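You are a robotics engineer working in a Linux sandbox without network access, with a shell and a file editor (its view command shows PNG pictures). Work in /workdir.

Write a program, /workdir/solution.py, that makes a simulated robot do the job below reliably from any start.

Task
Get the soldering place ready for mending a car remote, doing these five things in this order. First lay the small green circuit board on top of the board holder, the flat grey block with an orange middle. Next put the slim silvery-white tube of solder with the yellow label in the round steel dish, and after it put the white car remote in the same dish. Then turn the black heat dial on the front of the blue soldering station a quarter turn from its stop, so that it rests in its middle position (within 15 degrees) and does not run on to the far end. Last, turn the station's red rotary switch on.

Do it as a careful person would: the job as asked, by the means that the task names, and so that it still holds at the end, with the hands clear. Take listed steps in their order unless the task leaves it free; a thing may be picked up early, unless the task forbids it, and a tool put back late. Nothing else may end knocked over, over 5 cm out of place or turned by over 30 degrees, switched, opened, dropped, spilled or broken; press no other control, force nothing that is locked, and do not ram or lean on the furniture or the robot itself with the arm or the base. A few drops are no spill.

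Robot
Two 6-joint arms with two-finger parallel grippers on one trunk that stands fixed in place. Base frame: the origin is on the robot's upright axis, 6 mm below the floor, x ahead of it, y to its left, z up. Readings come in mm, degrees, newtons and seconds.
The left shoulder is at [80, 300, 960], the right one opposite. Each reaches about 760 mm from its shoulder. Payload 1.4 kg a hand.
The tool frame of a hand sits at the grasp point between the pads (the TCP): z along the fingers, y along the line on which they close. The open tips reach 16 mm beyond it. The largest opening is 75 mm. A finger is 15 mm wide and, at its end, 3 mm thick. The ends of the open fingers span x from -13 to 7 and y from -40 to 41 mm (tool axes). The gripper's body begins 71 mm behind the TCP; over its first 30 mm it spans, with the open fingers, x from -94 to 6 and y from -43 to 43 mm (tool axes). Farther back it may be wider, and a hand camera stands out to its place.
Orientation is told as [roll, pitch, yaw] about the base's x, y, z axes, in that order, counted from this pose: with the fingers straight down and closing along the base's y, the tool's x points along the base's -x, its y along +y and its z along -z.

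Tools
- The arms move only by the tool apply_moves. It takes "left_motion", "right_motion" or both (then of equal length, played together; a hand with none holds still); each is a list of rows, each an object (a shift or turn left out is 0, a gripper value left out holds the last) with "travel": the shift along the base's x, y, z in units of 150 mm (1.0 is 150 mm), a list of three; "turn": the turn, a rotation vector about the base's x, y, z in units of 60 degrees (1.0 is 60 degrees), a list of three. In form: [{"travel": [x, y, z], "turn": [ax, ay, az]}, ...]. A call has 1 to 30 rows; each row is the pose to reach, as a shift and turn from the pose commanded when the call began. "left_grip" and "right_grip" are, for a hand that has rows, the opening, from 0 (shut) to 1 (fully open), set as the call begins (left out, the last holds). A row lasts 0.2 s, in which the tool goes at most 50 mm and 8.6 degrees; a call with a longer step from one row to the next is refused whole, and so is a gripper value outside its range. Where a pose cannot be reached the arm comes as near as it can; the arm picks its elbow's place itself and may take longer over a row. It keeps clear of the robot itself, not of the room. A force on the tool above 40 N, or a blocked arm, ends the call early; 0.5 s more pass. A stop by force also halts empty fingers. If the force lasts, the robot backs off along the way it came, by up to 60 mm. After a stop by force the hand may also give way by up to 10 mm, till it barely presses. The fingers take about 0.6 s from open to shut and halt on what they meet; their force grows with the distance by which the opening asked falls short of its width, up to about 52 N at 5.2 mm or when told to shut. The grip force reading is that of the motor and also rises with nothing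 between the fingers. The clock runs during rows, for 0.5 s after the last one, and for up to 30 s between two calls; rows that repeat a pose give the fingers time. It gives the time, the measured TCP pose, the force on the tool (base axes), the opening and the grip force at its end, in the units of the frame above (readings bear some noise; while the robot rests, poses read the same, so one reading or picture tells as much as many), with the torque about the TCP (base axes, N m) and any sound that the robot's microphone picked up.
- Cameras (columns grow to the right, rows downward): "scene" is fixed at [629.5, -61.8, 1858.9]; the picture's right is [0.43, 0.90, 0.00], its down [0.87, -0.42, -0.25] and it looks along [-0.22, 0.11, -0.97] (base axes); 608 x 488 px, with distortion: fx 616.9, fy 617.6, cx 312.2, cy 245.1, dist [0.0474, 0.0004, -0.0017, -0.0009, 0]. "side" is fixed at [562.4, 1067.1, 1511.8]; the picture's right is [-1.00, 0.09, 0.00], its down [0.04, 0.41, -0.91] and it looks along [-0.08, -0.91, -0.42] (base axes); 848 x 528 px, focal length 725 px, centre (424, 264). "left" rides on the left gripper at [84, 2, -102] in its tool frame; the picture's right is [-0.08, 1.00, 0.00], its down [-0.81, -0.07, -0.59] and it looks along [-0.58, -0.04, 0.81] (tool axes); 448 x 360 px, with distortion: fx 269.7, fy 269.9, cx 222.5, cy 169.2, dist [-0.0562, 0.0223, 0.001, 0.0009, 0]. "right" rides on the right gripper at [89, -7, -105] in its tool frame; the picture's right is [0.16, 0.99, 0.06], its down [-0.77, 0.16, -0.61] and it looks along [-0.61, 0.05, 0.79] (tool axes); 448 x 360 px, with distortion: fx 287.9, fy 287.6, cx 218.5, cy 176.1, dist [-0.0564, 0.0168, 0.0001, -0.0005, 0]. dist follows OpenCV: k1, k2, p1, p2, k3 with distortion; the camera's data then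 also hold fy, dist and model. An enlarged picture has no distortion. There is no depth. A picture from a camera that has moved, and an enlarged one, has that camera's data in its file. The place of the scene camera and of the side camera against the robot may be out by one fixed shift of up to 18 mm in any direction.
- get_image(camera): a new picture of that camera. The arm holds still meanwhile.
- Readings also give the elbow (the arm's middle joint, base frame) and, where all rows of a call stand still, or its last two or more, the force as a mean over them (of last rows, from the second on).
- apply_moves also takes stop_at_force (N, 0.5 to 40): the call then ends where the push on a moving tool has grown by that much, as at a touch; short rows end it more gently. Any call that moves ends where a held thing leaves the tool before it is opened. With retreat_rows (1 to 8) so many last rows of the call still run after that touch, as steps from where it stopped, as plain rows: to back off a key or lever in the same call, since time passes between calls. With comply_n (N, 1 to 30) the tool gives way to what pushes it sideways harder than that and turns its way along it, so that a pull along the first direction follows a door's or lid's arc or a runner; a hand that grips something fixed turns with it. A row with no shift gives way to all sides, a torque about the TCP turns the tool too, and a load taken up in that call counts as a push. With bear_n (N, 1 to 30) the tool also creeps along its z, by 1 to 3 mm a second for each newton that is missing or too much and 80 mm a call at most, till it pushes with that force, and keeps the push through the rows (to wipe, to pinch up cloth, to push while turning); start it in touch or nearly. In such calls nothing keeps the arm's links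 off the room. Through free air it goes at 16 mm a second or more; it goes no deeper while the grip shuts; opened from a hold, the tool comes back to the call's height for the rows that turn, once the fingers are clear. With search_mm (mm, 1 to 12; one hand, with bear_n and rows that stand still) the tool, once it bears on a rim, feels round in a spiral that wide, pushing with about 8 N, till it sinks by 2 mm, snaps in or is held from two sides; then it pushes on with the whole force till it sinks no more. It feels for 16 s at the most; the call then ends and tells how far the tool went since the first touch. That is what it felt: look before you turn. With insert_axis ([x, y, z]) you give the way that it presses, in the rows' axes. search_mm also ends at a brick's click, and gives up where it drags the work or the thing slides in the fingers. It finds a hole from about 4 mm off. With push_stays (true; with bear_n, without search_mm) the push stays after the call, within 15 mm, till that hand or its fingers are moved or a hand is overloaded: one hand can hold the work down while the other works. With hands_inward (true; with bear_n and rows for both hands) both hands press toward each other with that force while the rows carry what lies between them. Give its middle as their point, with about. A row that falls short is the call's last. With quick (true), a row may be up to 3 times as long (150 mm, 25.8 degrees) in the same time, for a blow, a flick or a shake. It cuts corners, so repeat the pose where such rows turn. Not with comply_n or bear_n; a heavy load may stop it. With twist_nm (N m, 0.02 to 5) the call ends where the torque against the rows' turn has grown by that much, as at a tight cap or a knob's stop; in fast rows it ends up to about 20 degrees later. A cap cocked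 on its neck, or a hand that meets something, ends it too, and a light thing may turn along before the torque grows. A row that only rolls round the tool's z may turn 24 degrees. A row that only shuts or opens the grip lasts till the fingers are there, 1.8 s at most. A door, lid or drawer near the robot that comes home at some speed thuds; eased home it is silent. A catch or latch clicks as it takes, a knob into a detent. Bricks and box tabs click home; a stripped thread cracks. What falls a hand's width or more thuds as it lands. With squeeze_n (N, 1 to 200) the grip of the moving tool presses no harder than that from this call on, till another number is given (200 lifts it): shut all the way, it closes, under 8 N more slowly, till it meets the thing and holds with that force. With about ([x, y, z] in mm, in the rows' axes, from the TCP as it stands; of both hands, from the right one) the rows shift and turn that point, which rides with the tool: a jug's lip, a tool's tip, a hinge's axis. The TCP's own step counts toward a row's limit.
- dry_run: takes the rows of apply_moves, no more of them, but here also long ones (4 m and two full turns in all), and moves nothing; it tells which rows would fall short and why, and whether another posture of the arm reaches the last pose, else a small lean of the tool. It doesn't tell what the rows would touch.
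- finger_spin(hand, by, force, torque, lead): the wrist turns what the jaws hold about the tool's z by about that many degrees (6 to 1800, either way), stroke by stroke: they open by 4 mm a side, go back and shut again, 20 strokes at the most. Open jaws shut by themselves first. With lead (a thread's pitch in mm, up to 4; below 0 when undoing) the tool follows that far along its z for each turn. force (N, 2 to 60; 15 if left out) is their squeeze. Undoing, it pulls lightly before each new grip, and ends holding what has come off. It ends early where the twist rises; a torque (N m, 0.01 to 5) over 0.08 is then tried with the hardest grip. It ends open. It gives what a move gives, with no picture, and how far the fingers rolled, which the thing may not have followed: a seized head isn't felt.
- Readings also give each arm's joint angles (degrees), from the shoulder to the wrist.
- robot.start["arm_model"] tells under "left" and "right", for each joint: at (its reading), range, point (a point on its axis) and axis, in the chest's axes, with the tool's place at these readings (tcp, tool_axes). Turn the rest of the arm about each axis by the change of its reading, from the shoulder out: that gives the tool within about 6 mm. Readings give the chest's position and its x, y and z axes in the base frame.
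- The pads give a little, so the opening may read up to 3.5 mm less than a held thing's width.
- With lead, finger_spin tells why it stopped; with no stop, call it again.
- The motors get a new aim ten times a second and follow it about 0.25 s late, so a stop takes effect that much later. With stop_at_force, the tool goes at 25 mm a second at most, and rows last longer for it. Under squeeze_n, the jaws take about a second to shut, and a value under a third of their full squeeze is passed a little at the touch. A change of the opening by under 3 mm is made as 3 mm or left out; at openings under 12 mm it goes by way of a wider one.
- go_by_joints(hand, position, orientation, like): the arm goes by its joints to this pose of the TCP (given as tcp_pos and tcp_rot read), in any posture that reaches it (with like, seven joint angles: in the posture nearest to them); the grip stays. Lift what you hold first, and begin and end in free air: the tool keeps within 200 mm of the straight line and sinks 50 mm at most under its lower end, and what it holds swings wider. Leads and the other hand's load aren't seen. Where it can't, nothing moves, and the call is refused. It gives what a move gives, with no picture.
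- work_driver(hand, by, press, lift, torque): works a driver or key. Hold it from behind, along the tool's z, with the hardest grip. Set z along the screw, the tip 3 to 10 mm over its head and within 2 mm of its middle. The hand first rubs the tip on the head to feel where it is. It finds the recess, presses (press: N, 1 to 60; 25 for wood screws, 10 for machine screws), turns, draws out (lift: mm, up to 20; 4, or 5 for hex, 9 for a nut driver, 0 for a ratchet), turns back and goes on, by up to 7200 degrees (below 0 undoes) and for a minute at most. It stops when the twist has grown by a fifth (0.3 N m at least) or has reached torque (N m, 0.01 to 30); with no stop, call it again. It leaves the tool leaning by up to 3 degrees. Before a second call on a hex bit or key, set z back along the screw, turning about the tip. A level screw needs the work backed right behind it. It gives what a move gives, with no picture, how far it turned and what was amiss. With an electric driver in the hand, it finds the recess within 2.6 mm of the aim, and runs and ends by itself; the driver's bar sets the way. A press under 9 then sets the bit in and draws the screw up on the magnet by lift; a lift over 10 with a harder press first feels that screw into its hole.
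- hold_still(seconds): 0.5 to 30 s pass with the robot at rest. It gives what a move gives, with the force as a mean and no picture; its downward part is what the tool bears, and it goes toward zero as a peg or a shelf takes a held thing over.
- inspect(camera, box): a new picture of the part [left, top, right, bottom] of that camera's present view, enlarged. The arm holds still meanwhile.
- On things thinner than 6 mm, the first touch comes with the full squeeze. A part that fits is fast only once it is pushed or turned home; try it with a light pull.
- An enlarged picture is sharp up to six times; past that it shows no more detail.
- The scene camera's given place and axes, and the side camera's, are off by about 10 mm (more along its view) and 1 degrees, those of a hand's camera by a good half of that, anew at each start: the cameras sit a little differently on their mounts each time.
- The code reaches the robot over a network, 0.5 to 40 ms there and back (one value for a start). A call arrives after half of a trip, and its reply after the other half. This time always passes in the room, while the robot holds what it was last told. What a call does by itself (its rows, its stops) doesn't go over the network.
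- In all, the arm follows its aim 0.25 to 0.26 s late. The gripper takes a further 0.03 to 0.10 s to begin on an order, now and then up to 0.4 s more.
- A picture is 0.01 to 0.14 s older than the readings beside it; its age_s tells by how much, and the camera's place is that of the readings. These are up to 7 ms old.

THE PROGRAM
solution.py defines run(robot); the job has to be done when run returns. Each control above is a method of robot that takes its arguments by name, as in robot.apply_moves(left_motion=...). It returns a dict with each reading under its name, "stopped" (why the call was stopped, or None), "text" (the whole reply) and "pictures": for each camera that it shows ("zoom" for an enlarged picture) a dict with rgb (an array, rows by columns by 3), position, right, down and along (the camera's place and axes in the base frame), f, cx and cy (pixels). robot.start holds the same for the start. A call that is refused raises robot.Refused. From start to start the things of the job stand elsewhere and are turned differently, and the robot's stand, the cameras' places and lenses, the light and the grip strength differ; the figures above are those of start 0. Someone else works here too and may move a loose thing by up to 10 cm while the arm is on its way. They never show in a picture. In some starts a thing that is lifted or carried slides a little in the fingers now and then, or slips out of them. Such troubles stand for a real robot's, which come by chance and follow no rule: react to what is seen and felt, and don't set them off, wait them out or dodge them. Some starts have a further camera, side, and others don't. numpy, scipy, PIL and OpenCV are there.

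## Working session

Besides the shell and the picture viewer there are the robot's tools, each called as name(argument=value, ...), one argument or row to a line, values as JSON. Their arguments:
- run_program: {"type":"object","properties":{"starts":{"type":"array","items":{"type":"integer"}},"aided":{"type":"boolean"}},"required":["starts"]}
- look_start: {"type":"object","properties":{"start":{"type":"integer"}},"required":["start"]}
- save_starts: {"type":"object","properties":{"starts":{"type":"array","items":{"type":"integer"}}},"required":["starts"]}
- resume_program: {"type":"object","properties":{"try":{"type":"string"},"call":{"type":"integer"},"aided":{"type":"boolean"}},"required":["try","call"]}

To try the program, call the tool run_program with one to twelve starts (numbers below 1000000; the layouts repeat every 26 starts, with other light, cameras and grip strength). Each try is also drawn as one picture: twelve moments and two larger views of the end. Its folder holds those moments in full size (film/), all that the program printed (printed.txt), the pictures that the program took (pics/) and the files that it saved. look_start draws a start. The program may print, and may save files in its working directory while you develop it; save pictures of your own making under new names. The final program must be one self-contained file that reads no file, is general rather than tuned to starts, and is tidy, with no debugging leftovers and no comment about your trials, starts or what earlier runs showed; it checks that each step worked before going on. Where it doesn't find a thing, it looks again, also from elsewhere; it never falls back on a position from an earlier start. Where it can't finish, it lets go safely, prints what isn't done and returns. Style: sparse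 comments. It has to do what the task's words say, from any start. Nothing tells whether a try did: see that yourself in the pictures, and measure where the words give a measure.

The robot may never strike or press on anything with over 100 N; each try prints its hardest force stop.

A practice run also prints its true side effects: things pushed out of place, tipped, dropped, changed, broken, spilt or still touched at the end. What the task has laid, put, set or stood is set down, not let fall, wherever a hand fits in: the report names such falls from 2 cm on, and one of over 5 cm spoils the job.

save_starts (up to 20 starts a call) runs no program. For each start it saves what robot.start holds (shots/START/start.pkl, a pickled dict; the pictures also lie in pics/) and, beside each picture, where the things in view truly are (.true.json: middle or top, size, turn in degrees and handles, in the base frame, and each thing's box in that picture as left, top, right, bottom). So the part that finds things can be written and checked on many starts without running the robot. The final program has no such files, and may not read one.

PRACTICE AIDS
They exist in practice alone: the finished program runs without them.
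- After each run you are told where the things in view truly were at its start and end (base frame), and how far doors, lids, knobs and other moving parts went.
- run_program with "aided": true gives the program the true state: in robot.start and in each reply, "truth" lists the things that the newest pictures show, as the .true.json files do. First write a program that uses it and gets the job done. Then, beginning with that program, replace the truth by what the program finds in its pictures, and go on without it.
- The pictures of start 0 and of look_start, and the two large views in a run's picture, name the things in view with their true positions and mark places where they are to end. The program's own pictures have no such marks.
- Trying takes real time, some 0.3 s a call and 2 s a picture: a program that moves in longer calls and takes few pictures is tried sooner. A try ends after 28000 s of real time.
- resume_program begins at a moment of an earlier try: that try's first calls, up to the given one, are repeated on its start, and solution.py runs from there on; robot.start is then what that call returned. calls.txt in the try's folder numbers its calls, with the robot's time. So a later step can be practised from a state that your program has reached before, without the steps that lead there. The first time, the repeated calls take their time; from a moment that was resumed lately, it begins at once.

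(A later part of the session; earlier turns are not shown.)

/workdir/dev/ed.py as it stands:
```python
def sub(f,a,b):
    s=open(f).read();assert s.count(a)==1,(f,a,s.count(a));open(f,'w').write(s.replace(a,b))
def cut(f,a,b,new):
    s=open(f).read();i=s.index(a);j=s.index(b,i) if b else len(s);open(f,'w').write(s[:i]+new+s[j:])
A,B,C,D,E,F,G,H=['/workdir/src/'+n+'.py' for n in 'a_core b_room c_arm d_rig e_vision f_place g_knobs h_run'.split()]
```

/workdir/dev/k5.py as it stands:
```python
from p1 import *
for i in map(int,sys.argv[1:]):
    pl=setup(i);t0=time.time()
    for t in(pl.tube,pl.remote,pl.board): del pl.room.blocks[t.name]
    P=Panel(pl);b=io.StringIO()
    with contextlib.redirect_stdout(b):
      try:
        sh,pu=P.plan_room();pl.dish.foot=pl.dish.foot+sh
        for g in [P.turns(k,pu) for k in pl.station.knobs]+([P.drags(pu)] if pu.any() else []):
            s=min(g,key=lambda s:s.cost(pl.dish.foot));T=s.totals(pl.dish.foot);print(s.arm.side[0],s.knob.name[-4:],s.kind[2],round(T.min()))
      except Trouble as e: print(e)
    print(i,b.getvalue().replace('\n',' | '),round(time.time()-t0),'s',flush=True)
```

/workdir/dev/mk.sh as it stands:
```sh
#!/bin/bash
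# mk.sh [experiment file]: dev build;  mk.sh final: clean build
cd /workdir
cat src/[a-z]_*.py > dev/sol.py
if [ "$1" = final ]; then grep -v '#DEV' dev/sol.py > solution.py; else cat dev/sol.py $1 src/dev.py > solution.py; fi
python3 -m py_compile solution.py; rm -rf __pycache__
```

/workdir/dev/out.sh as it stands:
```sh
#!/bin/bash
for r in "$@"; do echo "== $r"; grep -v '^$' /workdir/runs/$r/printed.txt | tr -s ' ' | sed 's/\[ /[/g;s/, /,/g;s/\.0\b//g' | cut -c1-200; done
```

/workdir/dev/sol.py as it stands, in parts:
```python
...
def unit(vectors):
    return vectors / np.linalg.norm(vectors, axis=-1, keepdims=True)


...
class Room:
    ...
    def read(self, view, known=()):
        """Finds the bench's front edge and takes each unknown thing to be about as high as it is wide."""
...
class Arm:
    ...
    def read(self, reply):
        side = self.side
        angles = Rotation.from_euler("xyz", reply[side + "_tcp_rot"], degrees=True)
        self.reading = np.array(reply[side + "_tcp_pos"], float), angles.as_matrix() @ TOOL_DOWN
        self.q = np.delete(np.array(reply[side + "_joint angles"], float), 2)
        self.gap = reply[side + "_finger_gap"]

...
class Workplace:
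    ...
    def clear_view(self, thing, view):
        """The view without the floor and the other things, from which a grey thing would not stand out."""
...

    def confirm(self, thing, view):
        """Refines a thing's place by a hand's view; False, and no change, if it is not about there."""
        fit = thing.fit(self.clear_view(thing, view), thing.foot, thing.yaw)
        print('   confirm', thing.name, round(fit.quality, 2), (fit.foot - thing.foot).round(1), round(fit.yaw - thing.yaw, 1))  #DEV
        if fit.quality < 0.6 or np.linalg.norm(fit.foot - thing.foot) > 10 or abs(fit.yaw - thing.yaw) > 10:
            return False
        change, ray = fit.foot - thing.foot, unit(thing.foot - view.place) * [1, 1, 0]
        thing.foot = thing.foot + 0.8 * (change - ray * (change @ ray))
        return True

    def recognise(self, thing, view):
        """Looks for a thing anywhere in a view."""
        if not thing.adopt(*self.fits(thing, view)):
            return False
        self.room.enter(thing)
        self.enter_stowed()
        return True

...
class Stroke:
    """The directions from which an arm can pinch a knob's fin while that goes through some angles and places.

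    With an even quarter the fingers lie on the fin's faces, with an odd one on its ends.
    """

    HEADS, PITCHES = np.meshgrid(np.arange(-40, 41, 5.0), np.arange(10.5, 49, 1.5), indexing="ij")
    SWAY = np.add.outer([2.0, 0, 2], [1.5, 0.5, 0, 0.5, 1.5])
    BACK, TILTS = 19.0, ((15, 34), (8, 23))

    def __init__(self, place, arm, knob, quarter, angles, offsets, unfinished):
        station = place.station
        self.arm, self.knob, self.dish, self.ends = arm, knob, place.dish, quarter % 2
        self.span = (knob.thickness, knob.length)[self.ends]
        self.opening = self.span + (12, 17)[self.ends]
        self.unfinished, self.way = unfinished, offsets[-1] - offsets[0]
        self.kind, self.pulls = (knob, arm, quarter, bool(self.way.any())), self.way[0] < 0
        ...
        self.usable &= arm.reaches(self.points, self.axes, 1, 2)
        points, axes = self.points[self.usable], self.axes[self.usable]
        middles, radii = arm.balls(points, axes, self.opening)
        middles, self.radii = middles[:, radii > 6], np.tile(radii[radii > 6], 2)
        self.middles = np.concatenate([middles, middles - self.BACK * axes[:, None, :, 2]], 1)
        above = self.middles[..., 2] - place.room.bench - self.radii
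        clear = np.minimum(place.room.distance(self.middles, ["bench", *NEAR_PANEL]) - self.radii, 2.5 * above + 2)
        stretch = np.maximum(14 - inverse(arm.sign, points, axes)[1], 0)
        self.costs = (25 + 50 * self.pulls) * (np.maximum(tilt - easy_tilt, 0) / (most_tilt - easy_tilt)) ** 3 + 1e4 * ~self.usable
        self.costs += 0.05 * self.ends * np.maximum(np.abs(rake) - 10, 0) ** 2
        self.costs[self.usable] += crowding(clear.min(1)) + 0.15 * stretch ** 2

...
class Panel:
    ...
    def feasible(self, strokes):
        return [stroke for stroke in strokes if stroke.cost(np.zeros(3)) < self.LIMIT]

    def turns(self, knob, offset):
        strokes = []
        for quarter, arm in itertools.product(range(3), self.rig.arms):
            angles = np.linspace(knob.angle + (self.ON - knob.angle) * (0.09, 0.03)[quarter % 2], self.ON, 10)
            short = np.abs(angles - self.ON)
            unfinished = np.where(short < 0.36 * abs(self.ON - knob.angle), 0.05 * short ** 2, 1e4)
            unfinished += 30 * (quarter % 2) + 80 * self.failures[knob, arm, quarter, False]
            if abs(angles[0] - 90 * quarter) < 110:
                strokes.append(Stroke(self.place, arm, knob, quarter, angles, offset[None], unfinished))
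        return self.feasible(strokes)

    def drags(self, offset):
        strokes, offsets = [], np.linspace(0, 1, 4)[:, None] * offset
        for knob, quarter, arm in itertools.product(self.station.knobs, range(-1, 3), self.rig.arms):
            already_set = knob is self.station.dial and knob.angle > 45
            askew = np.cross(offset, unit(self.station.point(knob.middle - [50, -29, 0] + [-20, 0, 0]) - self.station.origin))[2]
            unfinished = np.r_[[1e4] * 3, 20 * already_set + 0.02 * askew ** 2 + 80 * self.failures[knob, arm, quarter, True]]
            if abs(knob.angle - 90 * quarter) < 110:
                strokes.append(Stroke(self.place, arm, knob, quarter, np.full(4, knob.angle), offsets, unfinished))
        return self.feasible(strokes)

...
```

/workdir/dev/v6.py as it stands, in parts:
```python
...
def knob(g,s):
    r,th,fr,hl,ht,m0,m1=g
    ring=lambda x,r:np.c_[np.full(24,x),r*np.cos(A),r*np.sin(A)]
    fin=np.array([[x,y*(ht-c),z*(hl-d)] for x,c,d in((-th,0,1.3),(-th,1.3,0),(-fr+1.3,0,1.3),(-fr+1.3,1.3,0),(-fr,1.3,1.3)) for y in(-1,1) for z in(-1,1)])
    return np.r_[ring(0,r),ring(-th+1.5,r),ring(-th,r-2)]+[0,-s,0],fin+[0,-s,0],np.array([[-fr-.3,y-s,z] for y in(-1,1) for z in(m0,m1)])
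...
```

```bash
cd /workdir && dev/out.sh $(ls runs | tail -1) | awk '/TEST/{p=1} p{print} /RESULT/{p=0} /CRASH/{p=1}' | grep -v 'settle\|sight\|heard' | cut -c1-110 | tr '\n' '|' | sed 's/TEST/\nTEST/g'
```

```text
TEST 0 -10 42 0| stroke left heat dial ends 16 [(0,24),(0,21),(0,21),(0,21),(0,21),(0,22),(0,25)]|@ 0 pinched 28.5 [0.4 0.7 0. ]| worked 27 [-1.4 -3.4 -0.8] [0.4 -0.3 -1.5]|RESULT 90 [736,77,936]|
TEST 1 -10 42 0| stroke left red switch ends 19 [(5,25),(5,22),(0,21),(0,21),(0,21),(0,22),(0,24)]|@ 0 pinched 36.5 [0.4 -0.3 0. ]| worked 35.3 [-1.7 -2.5 0. ] [0.7 -0. -1.1]|RESULT 90 [734,18,936]|
TEST 0 0 50 0| stroke left heat dial ends 18 [(0,16),(0,16),(0,18),(0,19),(0,22),(0,25),(0,27)]|@ 0 pinched 27.7 [0.1 -0.4 -0.2]| worked 27 [1. -6.6 -1.2] [-0.6 -0.6 -1.8]|RESULT 90 [735,72,936]|
TEST 1 0 50 0| stroke left red switch ends 32 [(0,18),(0,18),(0,18),(0,19),(0,21),(0,24),(-5,27)]|@ 0 pinched 35 [-0.7 -1.2 0.3]| worked 33.4 [-1.5 -0. -1.7] [0.5 -0.2 -0.5]|RESULT 90 [737,13,936]|
TEST 0 0 60 22| stroke left heat dial ends 35 [(0,22),(0,22),(0,22),(0,22),(0,24),(0,27),(0,30)]|@ 0 pinched 28.1 [-0.2 -0.3 0.3]| worked 25.1 [-3.2 -8.1 -1.1] [-0.5 0.2 -2. ]|RESULT 90 [736,63,936]|
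TEST 1 0 60 22|RESULT 0 [741,5,936]|
TEST 0 0 60 27| stroke left heat dial ends 56 [(0,27),(0,27),(0,27),(0,27),(0,27),(0,27),(-5,30)]|@ 0 pinched 28.9 [0.5 -1.1 -0.2]| worked 23.9 [-5.1 -6.9 -0.5] [0.2 0.8 -1.5]|RESULT 90 [736,55,936]|
TEST 1 0 60 27|RESULT 0 [745,-2,936]|
TEST 1 -18 40 0|RESULT 0 [745,-2,936]|
TEST 0 -18 40 0| stroke left heat dial ends 57 [(-20,33),(-15,30),(-10,27),(-5,24),(-5,22),(0,22),(0,24)]|@ -0 pinched 0 [-1.9 -7.8 12.8]|RESULT 1.7 [737,56,936]|
```

```bash
cd /workdir && python3 - <<'EOF'
exec(open('dev/ed.py').read())
sub(G,"((15, 34), (8, 23))","((12, 34), (10, 28))")
sub(G,"(25 + 50 * self.pulls)","(40 + 35 * self.pulls)")
cut(G,"    def turns(self","    def drags(",'''    def turns(self, knob, offset):
        """Strokes that take a knob over the hump between two detents; the nearer to the next one, the better."""
        strokes = []
        for (quarter, head_start), arm in itertools.product([(0, 8), (1, 0), (1, -9), (2, 8)], self.rig.arms):
            angles = np.linspace(knob.angle + head_start * np.sign(self.ON - knob.angle), self.ON, 11)
            short = np.abs(angles - self.ON) + min(head_start, 0)
            unfinished = np.where(short < 0.42 * abs(self.ON - knob.angle), 0.04 * short ** 2 - min(head_start, 0), 1e4)
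            unfinished += (80 + unfinished) * self.failures[knob, arm, quarter, False]
            if abs(angles[0] - 90 * quarter) < 110:
                strokes.append(Stroke(self.place, arm, knob, quarter, angles, offset[None], unfinished))
        return self.feasible(strokes)

''')
cut(F,"    def confirm(self","    def recognise(",'''    def confirm(self, thing, view):
        """Refines a thing's place by a hand's view; False, and no change, if it is not about there."""
        fit = thing.fit(self.clear_view(thing, view), thing.foot, thing.yaw)
        change, ray = fit.foot - thing.foot, unit(thing.foot - view.place) * [1, 1, 0]
        print('   confirm', thing.name, round(fit.quality, 2), (fit.foot - thing.foot).round(1), round(fit.yaw - thing.yaw, 1))  #DEV
        if fit.quality < 0.6 or np.linalg.norm(change) > 10 + 6 * thing.hollow or abs(fit.yaw - thing.yaw) > 10:
            return False
        thing.foot = thing.foot + (0.2 if thing.hollow else 0.8) * (change - ray * (change @ ray))
        return True

''')
EOF
dev/mk.sh; cd dev; (python3 k5.py $(seq 0 12) > /tmp/k5a & python3 k5.py $(seq 13 25) > /tmp/k5b; wait; cat /tmp/k5a /tmp/k5b | tr -s ' ' | sed 's/\. / /g;s/ -\?0\.\]/]/g;s/room //;s/dial //g;s/itch //g'); python3 smoke.py 7 | tail -2 | cut -c1-150
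```

```text
0 182.0 [0 0] [0 0] | l 1 85 | l 1 97 | 6 s
1 100.0 [ 0 38] [0 0] | l 0 41 | l 0 8 | 3 s
2 360.0 [0 0] [-30 -5] | l 1 97 | r 0 21 | r -1 162 | 9 s
3 65.0 [33 19] [0 0] | l 0 8 | l 0 7 | 1 s
4 362.0 [-113 65] [0 0] | l 1 101 | r 1 83 | 9 s
5 20.0 [0 0] [0 0] | l 0 8 | r 0 12 | 1 s
6 130.0 [0 0] [0 0] | l 1 86 | r 0 44 | 5 s
7 609.0 [33 19] [-98 -17] | l 0 61 | r 0 8 | l -1 325 | 10 s
8 222.0 [0 0] [0 0] | l 1 115 | l 1 107 | 7 s
9 499.0 [ 0 130] [-77 21] | l 0 12 | r 0 11 | l 1 156 | 9 s
10 470.0 [ 0 130] [-58 16] | l 0 9 | l 0 15 | l 1 151 | 9 s
11 192.0 [-130 0] [0 0] | l 0 6 | l 0 9 | 10 s
12 306.0 [-130 0] [0 0] | l 1 119 | r 0 10 | 11 s
13 86.0 [19 33] [0 0] | l 0 24 | l 0 12 | 2 s
14 347.0 [-100 0] [0 0] | l 0 96 | r 1 86 | 13 s
15 526.0 [ 0 80] [-97 26] | l 0 10 | l 0 16 | l 1 178 | 7 s
16 396.0 [-19 33] [-79 -14] | l 0 10 | l 0 21 | l 1 173 | 9 s
17 146.0 [19 33] [-20 -3] | l 0 11 | l 0 11 | l 0 5 | 6 s
18 349.0 [-87 50] [0 0] | l 1 90 | l 1 94 | 8 s
19 515.0 [-50 87] [-97 26] | l 0 13 | l 0 15 | l 1 157 | 9 s
20 88.0 [-17 10] [0 0] | l 0 9 | l 0 36 | 2 s
21 460.0 [ 0 80] [-68 18] | l 0 8 | l 0 17 | l 1 149 | 9 s
22 18.0 [0 0] [0 0] | l 0 11 | l 0 7 | 1 s
23 204.0 [40 69] [0 0] | l 0 15 | l 0 32 | 6 s
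24 132.0 [0 0] [0 0] | l 1 92 | r 0 40 | 5 s
25 64.0 [-19 33] [0 0] | l 0 7 | l 0 7 | 1 s
   worked 8.0 [ 0. -0. -0.] [ 0.  0. -0.]
   displaced [33. 19.] [-0. -0.] [808.  43. 925.] -6 []
```

```bash
cd /workdir && ls runs | tail -5 && wc -l src/*.py solution.py && cat dev/mk.sh
```

```text
014_start11
015_start11
017_start15
018_start15
019_start15
   324 src/a_core.py
    98 src/b_room.py
   184 src/c_arm.py
   181 src/d_rig.py
    39 src/dev.py
   369 src/e_vision.py
   354 src/f_place.py
   239 src/g_knobs.py
    29 src/h_run.py
  1817 solution.py
  3634 total
#!/bin/bash
# mk.sh [experiment file]: dev build;  mk.sh final: clean build
cd /workdir
cat src/[a-z]_*.py > dev/sol.py
if [ "$1" = final ]; then grep -v '#DEV' dev/sol.py > solution.py; else cat dev/sol.py $1 src/dev.py > solution.py; fi
python3 -m py_compile solution.py; rm -rf __pycache__
```

```bash
cd /workdir && cat src/a_core.py src/b_room.py
```

```text
"""Gets the soldering place ready: board on holder, solder and remote in dish, dial to middle, switch on.

Lengths are in mm and angles in degrees. Arms and cameras are first calibrated against each other by
matching the bench's wood grain between their pictures; all later work is done in that common frame.
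"""
import itertools
from collections import Counter, namedtuple

import cv2
import numpy as np
from scipy import ndimage
from scipy.optimize import least_squares, minimize
from scipy.spatial.transform import Rotation

SIDES = {"left": 1, "right": -1}
UP = np.array([0.0, 0.0, 1.0])
TOOL_DOWN = np.diag([-1.0, 1.0, -1.0])
UPPER_ARM, FOREARM, WRIST, HAND, FINGER_OFFSET, ELBOW_BEND = 264.0, 252.2, 74.0, 166.3, 44.0, 13.76
JOINT_LOW = np.array([-148.0, -88, 2, -88, 2, -118])
JOINT_HIGH = np.array([173.0, 118, 175, 88, 178, 118])
JOINT_LAG = np.array([0.17, 0.7, 0.42, 0.42, 0.22, 0.22])
JOINT_SLACK = np.array([0.05, 0.08, 0.08, 0.1, 0.1, 0.2])
JOINT_EASE = np.array([0.1, 0.12, 0.25, 0.45, 0.6, 0.0])
JOINT_STIFFNESS = np.array([80.0, 80, 80, 10, 10, 10])
SHOULDER_UP = np.array([0.0, -1, 0, 0, 0, 0])
FULL_GAP, TIP = 75.0, 16.0
BENCH_GUESS = 900.0
WOOD_TINT = np.array([0.0, 0.145, 0.215])


class Trouble(Exception):
    """A step cannot be finished."""


# ---------------------------------------------------------------- geometry

def turn(vector):
    return Rotation.from_rotvec(np.array(vector, float), degrees=True).as_matrix()


def about(axis, angle):
    c, s = np.cos(np.radians(angle)), np.sin(np.radians(angle))
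    k = "xyz".index(axis)
    i, j = (k + 1) % 3, (k + 2) % 3
    m = np.zeros(np.shape(angle) + (3, 3))
    m[..., k, k], m[..., i, i], m[..., j, j], m[..., i, j], m[..., j, i] = 1, c, c, -s, s
    return m


def turn_between(start, end):
    return Rotation.from_matrix(end @ start.T).as_rotvec(degrees=True)


def unit(vectors):
    return vectors / np.linalg.norm(vectors, axis=-1, keepdims=True)


def heading(angle):
    return about("z", angle)[..., 0]


def bearing(vector):
    return np.degrees(np.arctan2(vector[1], vector[0]))


def wrap(angle, period=360.0):
    return (angle + period / 2) % period - period / 2


def hand_axes(head, lean, roll=0.0, bank=0.0):
    """Tool axes with the fingers leaning from straight down toward the heading."""
    return about("z", head) @ about("x", bank) @ about("y", -lean) @ TOOL_DOWN @ about("z", roll)


def arm_base(sign):
    return np.array([60.0, 300.0 * sign, 960.0])


def forward(sign, q):
    axes = about("z", -sign * q[..., 0])
    point = arm_base(sign) + 20 * axes[..., 0]
    for angle, length in ((q[..., 1], UPPER_ARM), (q[..., 2] - ELBOW_BEND, FOREARM), (q[..., 3] + ELBOW_BEND, WRIST)):
        axes = axes @ about("y", angle)
        point = point + length * axes[..., 2]
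    axes = axes @ about("x", -sign * (q[..., 4] - 90)) @ about("z", -sign * q[..., 5])
    return point + axes @ [FINGER_OFFSET, 0, HAND], axes


def inverse(sign, point, axes):
    """Joint angles of one or many tool poses, and the reach that is left over."""
    x, z = axes[..., 0], axes[..., 2]
    wrist = point - FINGER_OFFSET * x - HAND * z - arm_base(sign)
    head = np.arctan2(wrist[..., 1], wrist[..., 0])
    c, s = np.cos(head), np.sin(head)
    pitch = np.arctan2(z[..., 0] * c + z[..., 1] * s, z[..., 2])
    out = np.hypot(wrist[..., 0], wrist[..., 1]) - 20 - WRIST * np.sin(pitch)
    up = wrist[..., 2] - WRIST * np.cos(pitch)
    span = np.hypot(out, up)
    bend = np.arccos(np.clip((span ** 2 - UPPER_ARM ** 2 - FOREARM ** 2) / (2 * UPPER_ARM * FOREARM), -1, 0.998))
    shoulder = np.arctan2(out, up) - np.arctan2(FOREARM * np.sin(bend), UPPER_ARM + FOREARM * np.cos(bend))
    level = np.stack([np.cos(pitch) * c, np.cos(pitch) * s, -np.sin(pitch)], -1)
    roll = np.arctan2(np.sum(np.cross(level, x) * z, -1), np.sum(level * x, -1))
    swing = np.arcsin(np.clip(z[..., 1] * c - z[..., 0] * s, -1, 1))
    q = np.stack([-sign * head, shoulder, bend, wrap(pitch - shoulder - bend, 2 * np.pi), sign * swing, -sign * roll], -1)
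    return np.degrees(q) + [0, 0, ELBOW_BEND, -ELBOW_BEND, 90, 0], UPPER_ARM + FOREARM - span


def joint_error(fit, q):
    """True minus read joint angles: fixed offsets, and sag that grows with the lever of the arm's weight."""
    wrist = 0.12 * np.sin(np.radians(q[..., 1] + q[..., 2] + q[..., 3]))
    elbow = wrist + 0.48 * np.sin(np.radians(q[..., 1] + q[..., 2] - ELBOW_BEND))
    shoulder = elbow + 0.78 * np.sin(np.radians(q[..., 1]))
    none = np.zeros_like(wrist)
    return fit[:6] + np.stack([none, fit[6] * shoulder, fit[7] * elbow, fit[8] * wrist, none, none], -1)


def true_pose(sign, fit, q, point, axes):
    read_point, read_axes = forward(sign, q)
    real_point, real_axes = forward(sign, q + joint_error(fit, q))
    return point + real_point - read_point, real_axes @ read_axes.T @ axes


def between(start, end, step, angle):
    shift, twist = end[0] - start[0], turn_between(start[1], end[1])
    count = int(max(np.linalg.norm(shift) / step, np.linalg.norm(twist) / angle)) + 1
    return [(start[0] + shift * k / count, turn(twist * k / count) @ start[1]) for k in range(1, count)] + [end]


def box_corners(*spans):
    return np.array(list(itertools.product(*spans)), float)


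# ---------------------------------------------------------------- pictures

class View:
    """An undistorted picture and its camera; axes holds right, down and along as columns."""

    def __init__(self, picture, enlarged=False):
        self.lens = np.array([[picture["f"], 0, picture["cx"]],
                              [0, picture.get("fy", picture["f"]), picture["cy"]], [0, 0, 1.0]])
        self.rgb = np.ascontiguousarray(picture["rgb"], np.uint8)
        self.size = np.array(self.rgb.shape[1::-1])
        if picture.get("dist") is not None:
            maps = cv2.initUndistortRectifyMap(self.lens, np.array(picture["dist"], float), None, self.lens,
                                               tuple(self.size), cv2.CV_32FC1)
            self.rgb = cv2.remap(self.rgb, *maps, cv2.INTER_LINEAR, borderMode=cv2.BORDER_REPLICATE)
        self.enlarged, self.hidden = enlarged, np.zeros(self.rgb.shape[:2], bool)
        self.tone = self.wood = None
        self.place = np.array(picture["position"], float)
        self.axes = Rotation.from_matrix(np.c_[picture["right"], picture["down"], picture["along"]]).as_matrix()

    def moved(self, change):
        view = object.__new__(View)
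        view.__dict__.update(self.__dict__, place=self.place + change[:3], axes=turn(change[3:6]) @ self.axes)
        return view

    def project(self, points):
        seen = (points - self.place) @ self.axes @ self.lens.T
        return seen[..., :2] / np.maximum(seen[..., 2:], 1e-3)

    def shows(self, points, border=2):
        pixels = self.project(points)
        return np.all((pixels > border) & (pixels < self.size - 1 - border), -1)

    def rays(self, pixels):
        return np.insert(np.asarray(pixels, float), 2, 1, -1) @ np.linalg.inv(self.lens).T @ self.axes.T

    def pixels(self):
        return np.dstack(np.meshgrid(*map(np.arange, self.size)))

    def steep(self):
        return unit(self.rays(self.pixels()))[..., 2] < -0.28

    def on_level(self, pixels, height):
        rays = self.rays(pixels)
        return self.place + rays * (height - self.place[2]) / rays[..., 2:]

    def plan(self, image, corner, shape, cell):
        """The image laid onto a level plane (rows along x, columns along y), and where it reaches."""
        warp = self.lens @ self.axes.T @ np.c_[[0, cell, 0], [cell, 0, 0], corner - self.place]
        flags = cv2.INTER_LINEAR | cv2.WARP_INVERSE_MAP
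        inside = cv2.warpPerspective(np.full(image.shape[:2], 255, np.uint8), warp, shape[::-1], flags=flags) == 255
        ahead = warp[2, 0] * np.arange(shape[1]) + warp[2, 1] * np.arange(shape[0])[:, None] + warp[2, 2] > 0
        return cv2.warpPerspective(image, warp, shape[::-1], flags=flags), inside & ahead


def blur(image, sigma):
    return cv2.GaussianBlur(image.astype(np.float32), (0, 0), sigma)


def disc(radius):
    size = 2 * max(int(round(radius)), 1) + 1
    return cv2.getStructuringElement(cv2.MORPH_ELLIPSE, (size, size))


def morph(mask, operation, radius):
    return cv2.morphologyEx(mask.astype(np.uint8), operation, disc(radius)) > 0


def largest(mask):
    parts, _ = ndimage.label(mask)
    return parts == np.bincount(parts.ravel(), mask.ravel()).argmax()


def tones(rgb, sigma=1.0):
    """Log brightness, log red over green and log green over blue."""
    logs = np.log(blur(rgb, sigma) + 4)
    return np.dstack([logs.mean(2), logs[..., 0] - logs[..., 1], logs[..., 1] - logs[..., 2]])


def wood_mask(tone, wood):
    off = tone - wood
    return (np.hypot(off[..., 1], off[..., 2]) < 0.14) & (off[..., 0] > -0.8) & (off[..., 0] < 0.45)


def grain(brightness, mask, fine, coarse):
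    """Band-passed texture of even contrast within the mask."""
    weight = mask.astype(np.float32)

    def smooth(image, sigma):
        return blur(image * weight, sigma) / np.maximum(blur(weight, sigma), 1e-3)

    band = smooth(brightness, fine) - smooth(brightness, coarse)
    band -= smooth(band, coarse)
    return weight * band / np.sqrt(smooth(band * band, 2 * coarse) + 0.004 ** 2)


class GrainMap:
    """The bench's wood grain as the scene camera sees it; places a hand camera by matching its picture."""

    CORNER, SHAPE, PATCH = np.array([280.0, -600.0]), (640, 1120), 360

    def __init__(self, views, height):
        self.height = height
        middle = np.zeros(self.SHAPE, bool)
        middle[180:460, 200:950] = True
        self.texture, count = np.zeros(self.SHAPE + (2,), np.float32), np.zeros(self.SHAPE, np.float32)
        plans = [view.plan(tones(view.rgb), np.r_[self.CORNER, height], self.SHAPE, 1.0) for view in views]
        self.wood = np.median(np.concatenate([tone[inside & middle] for tone, inside in plans]), 0)
        for tone, inside in plans:
            mask = morph(morph(inside & wood_mask(tone, self.wood), cv2.MORPH_CLOSE, 1), cv2.MORPH_ERODE, 3)
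            self.texture += np.dstack([grain(tone[..., 0], mask, 2.3, 8), grain(tone[..., 0], mask, 1.0, 5)])
            count += mask
        self.texture = np.dstack([self.texture / np.maximum(count, 1)[..., None], count > 0]).astype(np.float32)

    def cut(self, corner, count, cell):
        start = corner[:2] - self.CORNER
        return cv2.warpAffine(self.texture, np.array([[cell, 0, start[1]], [0, cell, start[0]]]), (count, count),
                              flags=cv2.INTER_LINEAR | cv2.WARP_INVERSE_MAP)

    def wood_in(self, view, tone):
        """The wood's tone in a hand camera's view."""
        pixels = view.pixels()[view.steep()]
        spots = (view.on_level(pixels, self.height)[:, :2] - self.CORNER).T
        samples = tone[view.steep()][ndimage.map_coordinates(self.texture[..., 2], spots, order=0) > 0]
        if len(samples) < 3000:
            return self.wood
        warmth = samples[:, 1] + samples[:, 2]
        return np.median(samples[warmth > np.percentile(warmth, 80) - 0.17], 0)

    def balance(self, view):
        """Gives the view its wood mask, and tones without colour cast and told against the wood nearby."""
        tone = tones(view.rgb)
        wood = self.wood if view.enlarged else self.wood_in(view, tone)
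        view.wood = morph(wood_mask(tone, wood), cv2.MORPH_CLOSE, 1)
        mask = morph(view.wood, cv2.MORPH_ERODE, 3)
        tone = tone - wood
        tone[..., 0] -= blur(tone[..., 0] * mask, 25) / (blur(mask, 25) + 0.01)
        view.tone = tone + WOOD_TINT * np.clip((wood[1] + wood[2]) / WOOD_TINT.sum(), 1, 2) ** 0.5
        return view

    def locate(self, view, wide):
        """The view at its true place and bench points that it matched, or None."""
        mask = morph(view.wood & view.steep() & ~view.hidden, cv2.MORPH_ERODE, 3)
        image = np.dstack([tones(view.rgb, 0.6)[..., 0], mask]).astype(np.float32)
        corner = np.r_[view.place[:2] + 160 * heading(bearing(view.axes[:, 2]))[:2] - self.PATCH / 2, self.height]
        found = [self.align(view, image, corner, guess, 0) for guess in self.guesses(view, image, corner, wide)]
        best = max(found, key=lambda f: f[1] * np.sqrt(len(f[2])))
        change, likeness, points = self.align(view, image, corner, best[0], 1)
        self.last = best[1], likeness, len(points)  #DEV
        if best[1] < 0.55 or likeness < 0.4 or len(points) < 2500:
            return None
        return view.moved(change), points[np.random.default_rng(0).choice(len(points), 24)]

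    def guesses(self, view, image, corner, wide):
        count, reach = self.PATCH // 3, 22 if wide else 5
        texture = self.cut(corner - 3 * reach, count + 2 * reach, 3.0)[..., 0].copy()
        angles = np.arange(-7.5, 8, 2.5) if wide else [-1.5, 0, 1.5]
        found = []
        for change in itertools.product([0.0], [0.0], [-18, -6, 6, 18] if wide else [0], angles, angles, angles):
            change = np.array(change)
            if np.linalg.norm(change[3:]) > 9.5:
                continue
            seen, inside = view.moved(change).plan(image, corner, (count, count), 3.0)
            inside &= seen[..., 1] > 0.99
            score = cv2.matchTemplate(texture, grain(seen[..., 0], inside, 0.8, 8 / 3), cv2.TM_CCORR)
            change[:2] = 3 * (np.array(np.unravel_index(score.argmax(), score.shape)) - reach)
            found.append((score.max() / np.sqrt(inside.sum() + 100), change))
        return [change for _, change in sorted(found, key=lambda f: -f[0])[:8 if wide else 3]]

    def align(self, view, image, corner, change, level):
        cell, fine, coarse = ((3.0, 2.4, 8), (1.5, 1.3, 5))[level]
        count = int(self.PATCH / cell)
        known = self.cut(corner, count, cell)
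        prior = np.diag([0.025] * 3 + [0.25] * 3)
        for _ in range(15):
            moved = view.moved(change)
            seen, mask = moved.plan(image, corner, (count, count), cell)
            mask &= (seen[..., 1] > 0.99) & (known[..., 2] > 0.99)
            seen = grain(seen[..., 0], mask, fine / cell, coarse / cell)
            mask = morph(mask, cv2.MORPH_ERODE, 1)
            points = corner + cell * np.insert(np.argwhere(mask), 2, 0, 1)
            if len(points) * cell ** 2 < 2000:
                return change, 0.0, points
            slope = np.dstack(np.gradient((seen + known[..., level]) / 2, cell))[mask]
            ray = points - moved.place
            slope = np.c_[slope, -np.sum(slope * ray[:, :2], 1) / ray[:, 2]]
            jacobian = np.c_[slope, np.radians(np.cross(ray, slope))]
            error = (seen - known[..., level])[mask]
            weighted = jacobian.T / (1 + error ** 2)
            change = change + 1.4 * np.linalg.solve(weighted @ jacobian + prior, weighted @ error - prior @ change)
        return change, np.corrcoef(seen[mask], known[..., level][mask])[0, 1], points




# ---------------------------------------------------------------- clearance

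def finger_balls(gap):
    """Balls (x, y, z, radius in tool axes) that cover both fingers."""
    slices = [(14, -5, 4, 1.7, 3), (8, -9.5, 4, 2.3, 3), (0, -16, 3.5, 3, 4), (-9, -22, 3, 4, 4), (-19, -30, 2, 5.2, 4),
              (-32, -42, 0, 7.5, 4), (-50, -84, -4, 11, 6)]
    return np.array([[x, side * (gap / 2 + radius), z, radius] for z, low, high, radius, count in slices
                     for x in np.linspace(low, high, count) for side in (-1, 1)])


def body_balls(mount):
    """Balls that cover the gripper's plate, its motors and the camera on its rod."""
    camera = mount.place - 17 * mount.axes[:, 2]
    balls = [[x, y, -73, 10] for x in np.linspace(-87, -1, 5) for y in np.linspace(-34, 34, 4)]
    balls += [[-FINGER_OFFSET, 0, z, 30] for z in (-100, -125, -150, -175)] + [[-80, 0, -96, 16]]
    return np.array(balls + [[x, camera[1], camera[2], 7] for x in np.linspace(0, camera[0] - 20, 6)] + [[*camera, 16.5]])


class Room:
    """What stands on the bench, as named upright blocks: a map of distances to the ground plan, and a top."""

    CELL = 2.0
    CORNER, SHAPE = np.array([100.0, -760.0]), (450, 760)

    def __init__(self, bench):
        self.bench, self.blocks = bench, {}
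        self.front = np.zeros(2)

    def draw(self, outline):
        cells = np.round(8 * (outline[:, 1::-1] - self.CORNER[::-1]) / self.CELL).astype(np.int32)
        return cv2.fillConvexPoly(np.zeros(self.SHAPE, np.uint8), cv2.convexHull(cells), 1, shift=3) > 0

    def put(self, name, mask, top):
        outside, inside = (cv2.distanceTransform(part.astype(np.uint8), cv2.DIST_L2, 5) for part in (~mask, mask))
        self.blocks[name] = self.CELL * (np.minimum(outside, 1e3) - inside), top

    def enter(self, thing):
        hull = thing.hull()
        self.put(thing.name, self.draw(hull), hull[:, 2].max())
        if thing.hollow:
            self.put(thing.name, self.draw(hull) & (self.blocks[thing.name][0] > -7), hull[:, 2].max())

    def read(self, view, known=()):
        """Finds the bench's front edge and takes each unknown thing to be about as high as it is wide."""
        layers = np.dstack([tones(view.rgb), view.wood]).astype(np.float32)
        layers, seen = view.plan(layers, np.r_[self.CORNER, self.bench], self.SHAPE, self.CELL)
        wood = seen & (layers[..., 3] > 0.5)
        top = largest(morph(morph(wood, cv2.MORPH_CLOSE, 3), cv2.MORPH_OPEN, 6))
        self.find_front(top)
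        dark = blur(layers[..., 0] * top, 70) / (blur(top, 70) + 1e-6) - layers[..., 0]
        yellow = blur(layers[..., 2] - layers[..., 1], 1.5)
        inland = self.inland(self.CORNER + self.CELL * np.moveaxis(np.indices(self.SHAPE), 0, -1))
        strange = seen & (inland > 16) & (~wood | (dark > 0.33) | (yellow > np.median(yellow[top]) + 0.08))
        unseen = ~seen & (inland > 70)
        for thing in known:
            hull = thing.hull()
            height = np.ptp(hull[:, 2])
            self.enter(thing)
            strange &= ~morph(self.draw(view.on_level(view.project(hull), self.bench)), cv2.MORPH_DILATE, 3 + height / 8)
            unseen &= self.blocks[thing.name][0] > 2 * height
        strange = morph(strange | unseen, cv2.MORPH_CLOSE, 6)
        width = 2 * self.CELL * cv2.distanceTransform(strange.astype(np.uint8), cv2.DIST_L2, 5)
        for name, least, height in (("leads", 4, 5), ("small things", 22, 38), ("large things", 52, 70), ("machines", 120, 185)):
            reach = self.CELL * cv2.distanceTransform((width < least).astype(np.uint8), cv2.DIST_L2, 5)
            self.put(name, strange & (reach < 0.7 * least), self.bench + height)

    def find_front(self, top):
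        columns = np.flatnonzero(top.any(0))
        x, y = (self.CORNER + self.CELL * np.c_[top.argmax(0)[columns], columns]).T
        lines = [np.polyfit(y[[i, j]], x[[i, j]], 1) for i, j in itertools.combinations(range(0, len(x), 25), 2)]
        self.front = max(lines, key=lambda line: np.sum(np.abs(np.polyval(line, y) - x) < 4) * (abs(line[0]) < 0.4))

    def inland(self, points):
        return points[..., 0] - np.polyval(self.front, points[..., 1])

    def distance(self, points, without=()):
        nearest = np.full(points.shape[:-1], 1e3) if "bench" in without else points[..., 2] - self.bench
        cells = np.round((points[..., :2] - self.CORNER) / self.CELL).astype(int)
        cells = np.ravel_multi_index((cells[..., 0], cells[..., 1]), self.SHAPE, mode="clip")
        for name, (distances, top) in self.blocks.items():
            if name not in without:
                nearest = np.minimum(nearest, block_distance(distances.ravel()[cells], points[..., 2] - top))
        return nearest

    def clearance(self, arm, point, axes, gap, touching=(), without=()):
        """The hand's least distance from the room; fingers and load may meet the blocks named in touching."""
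        middles, radii = arm.balls(point, axes, gap)
        fine = radii < 6
        return np.minimum((self.distance(middles[..., fine, :], (*touching, *without)) - radii[fine]).min(-1),
                          (self.distance(middles[..., ~fine, :], without) - radii[~fine]).min(-1))


def block_distance(aside, above):
    return np.where((aside > 0) & (above > 0), np.hypot(aside, above), np.maximum(aside, above))
```

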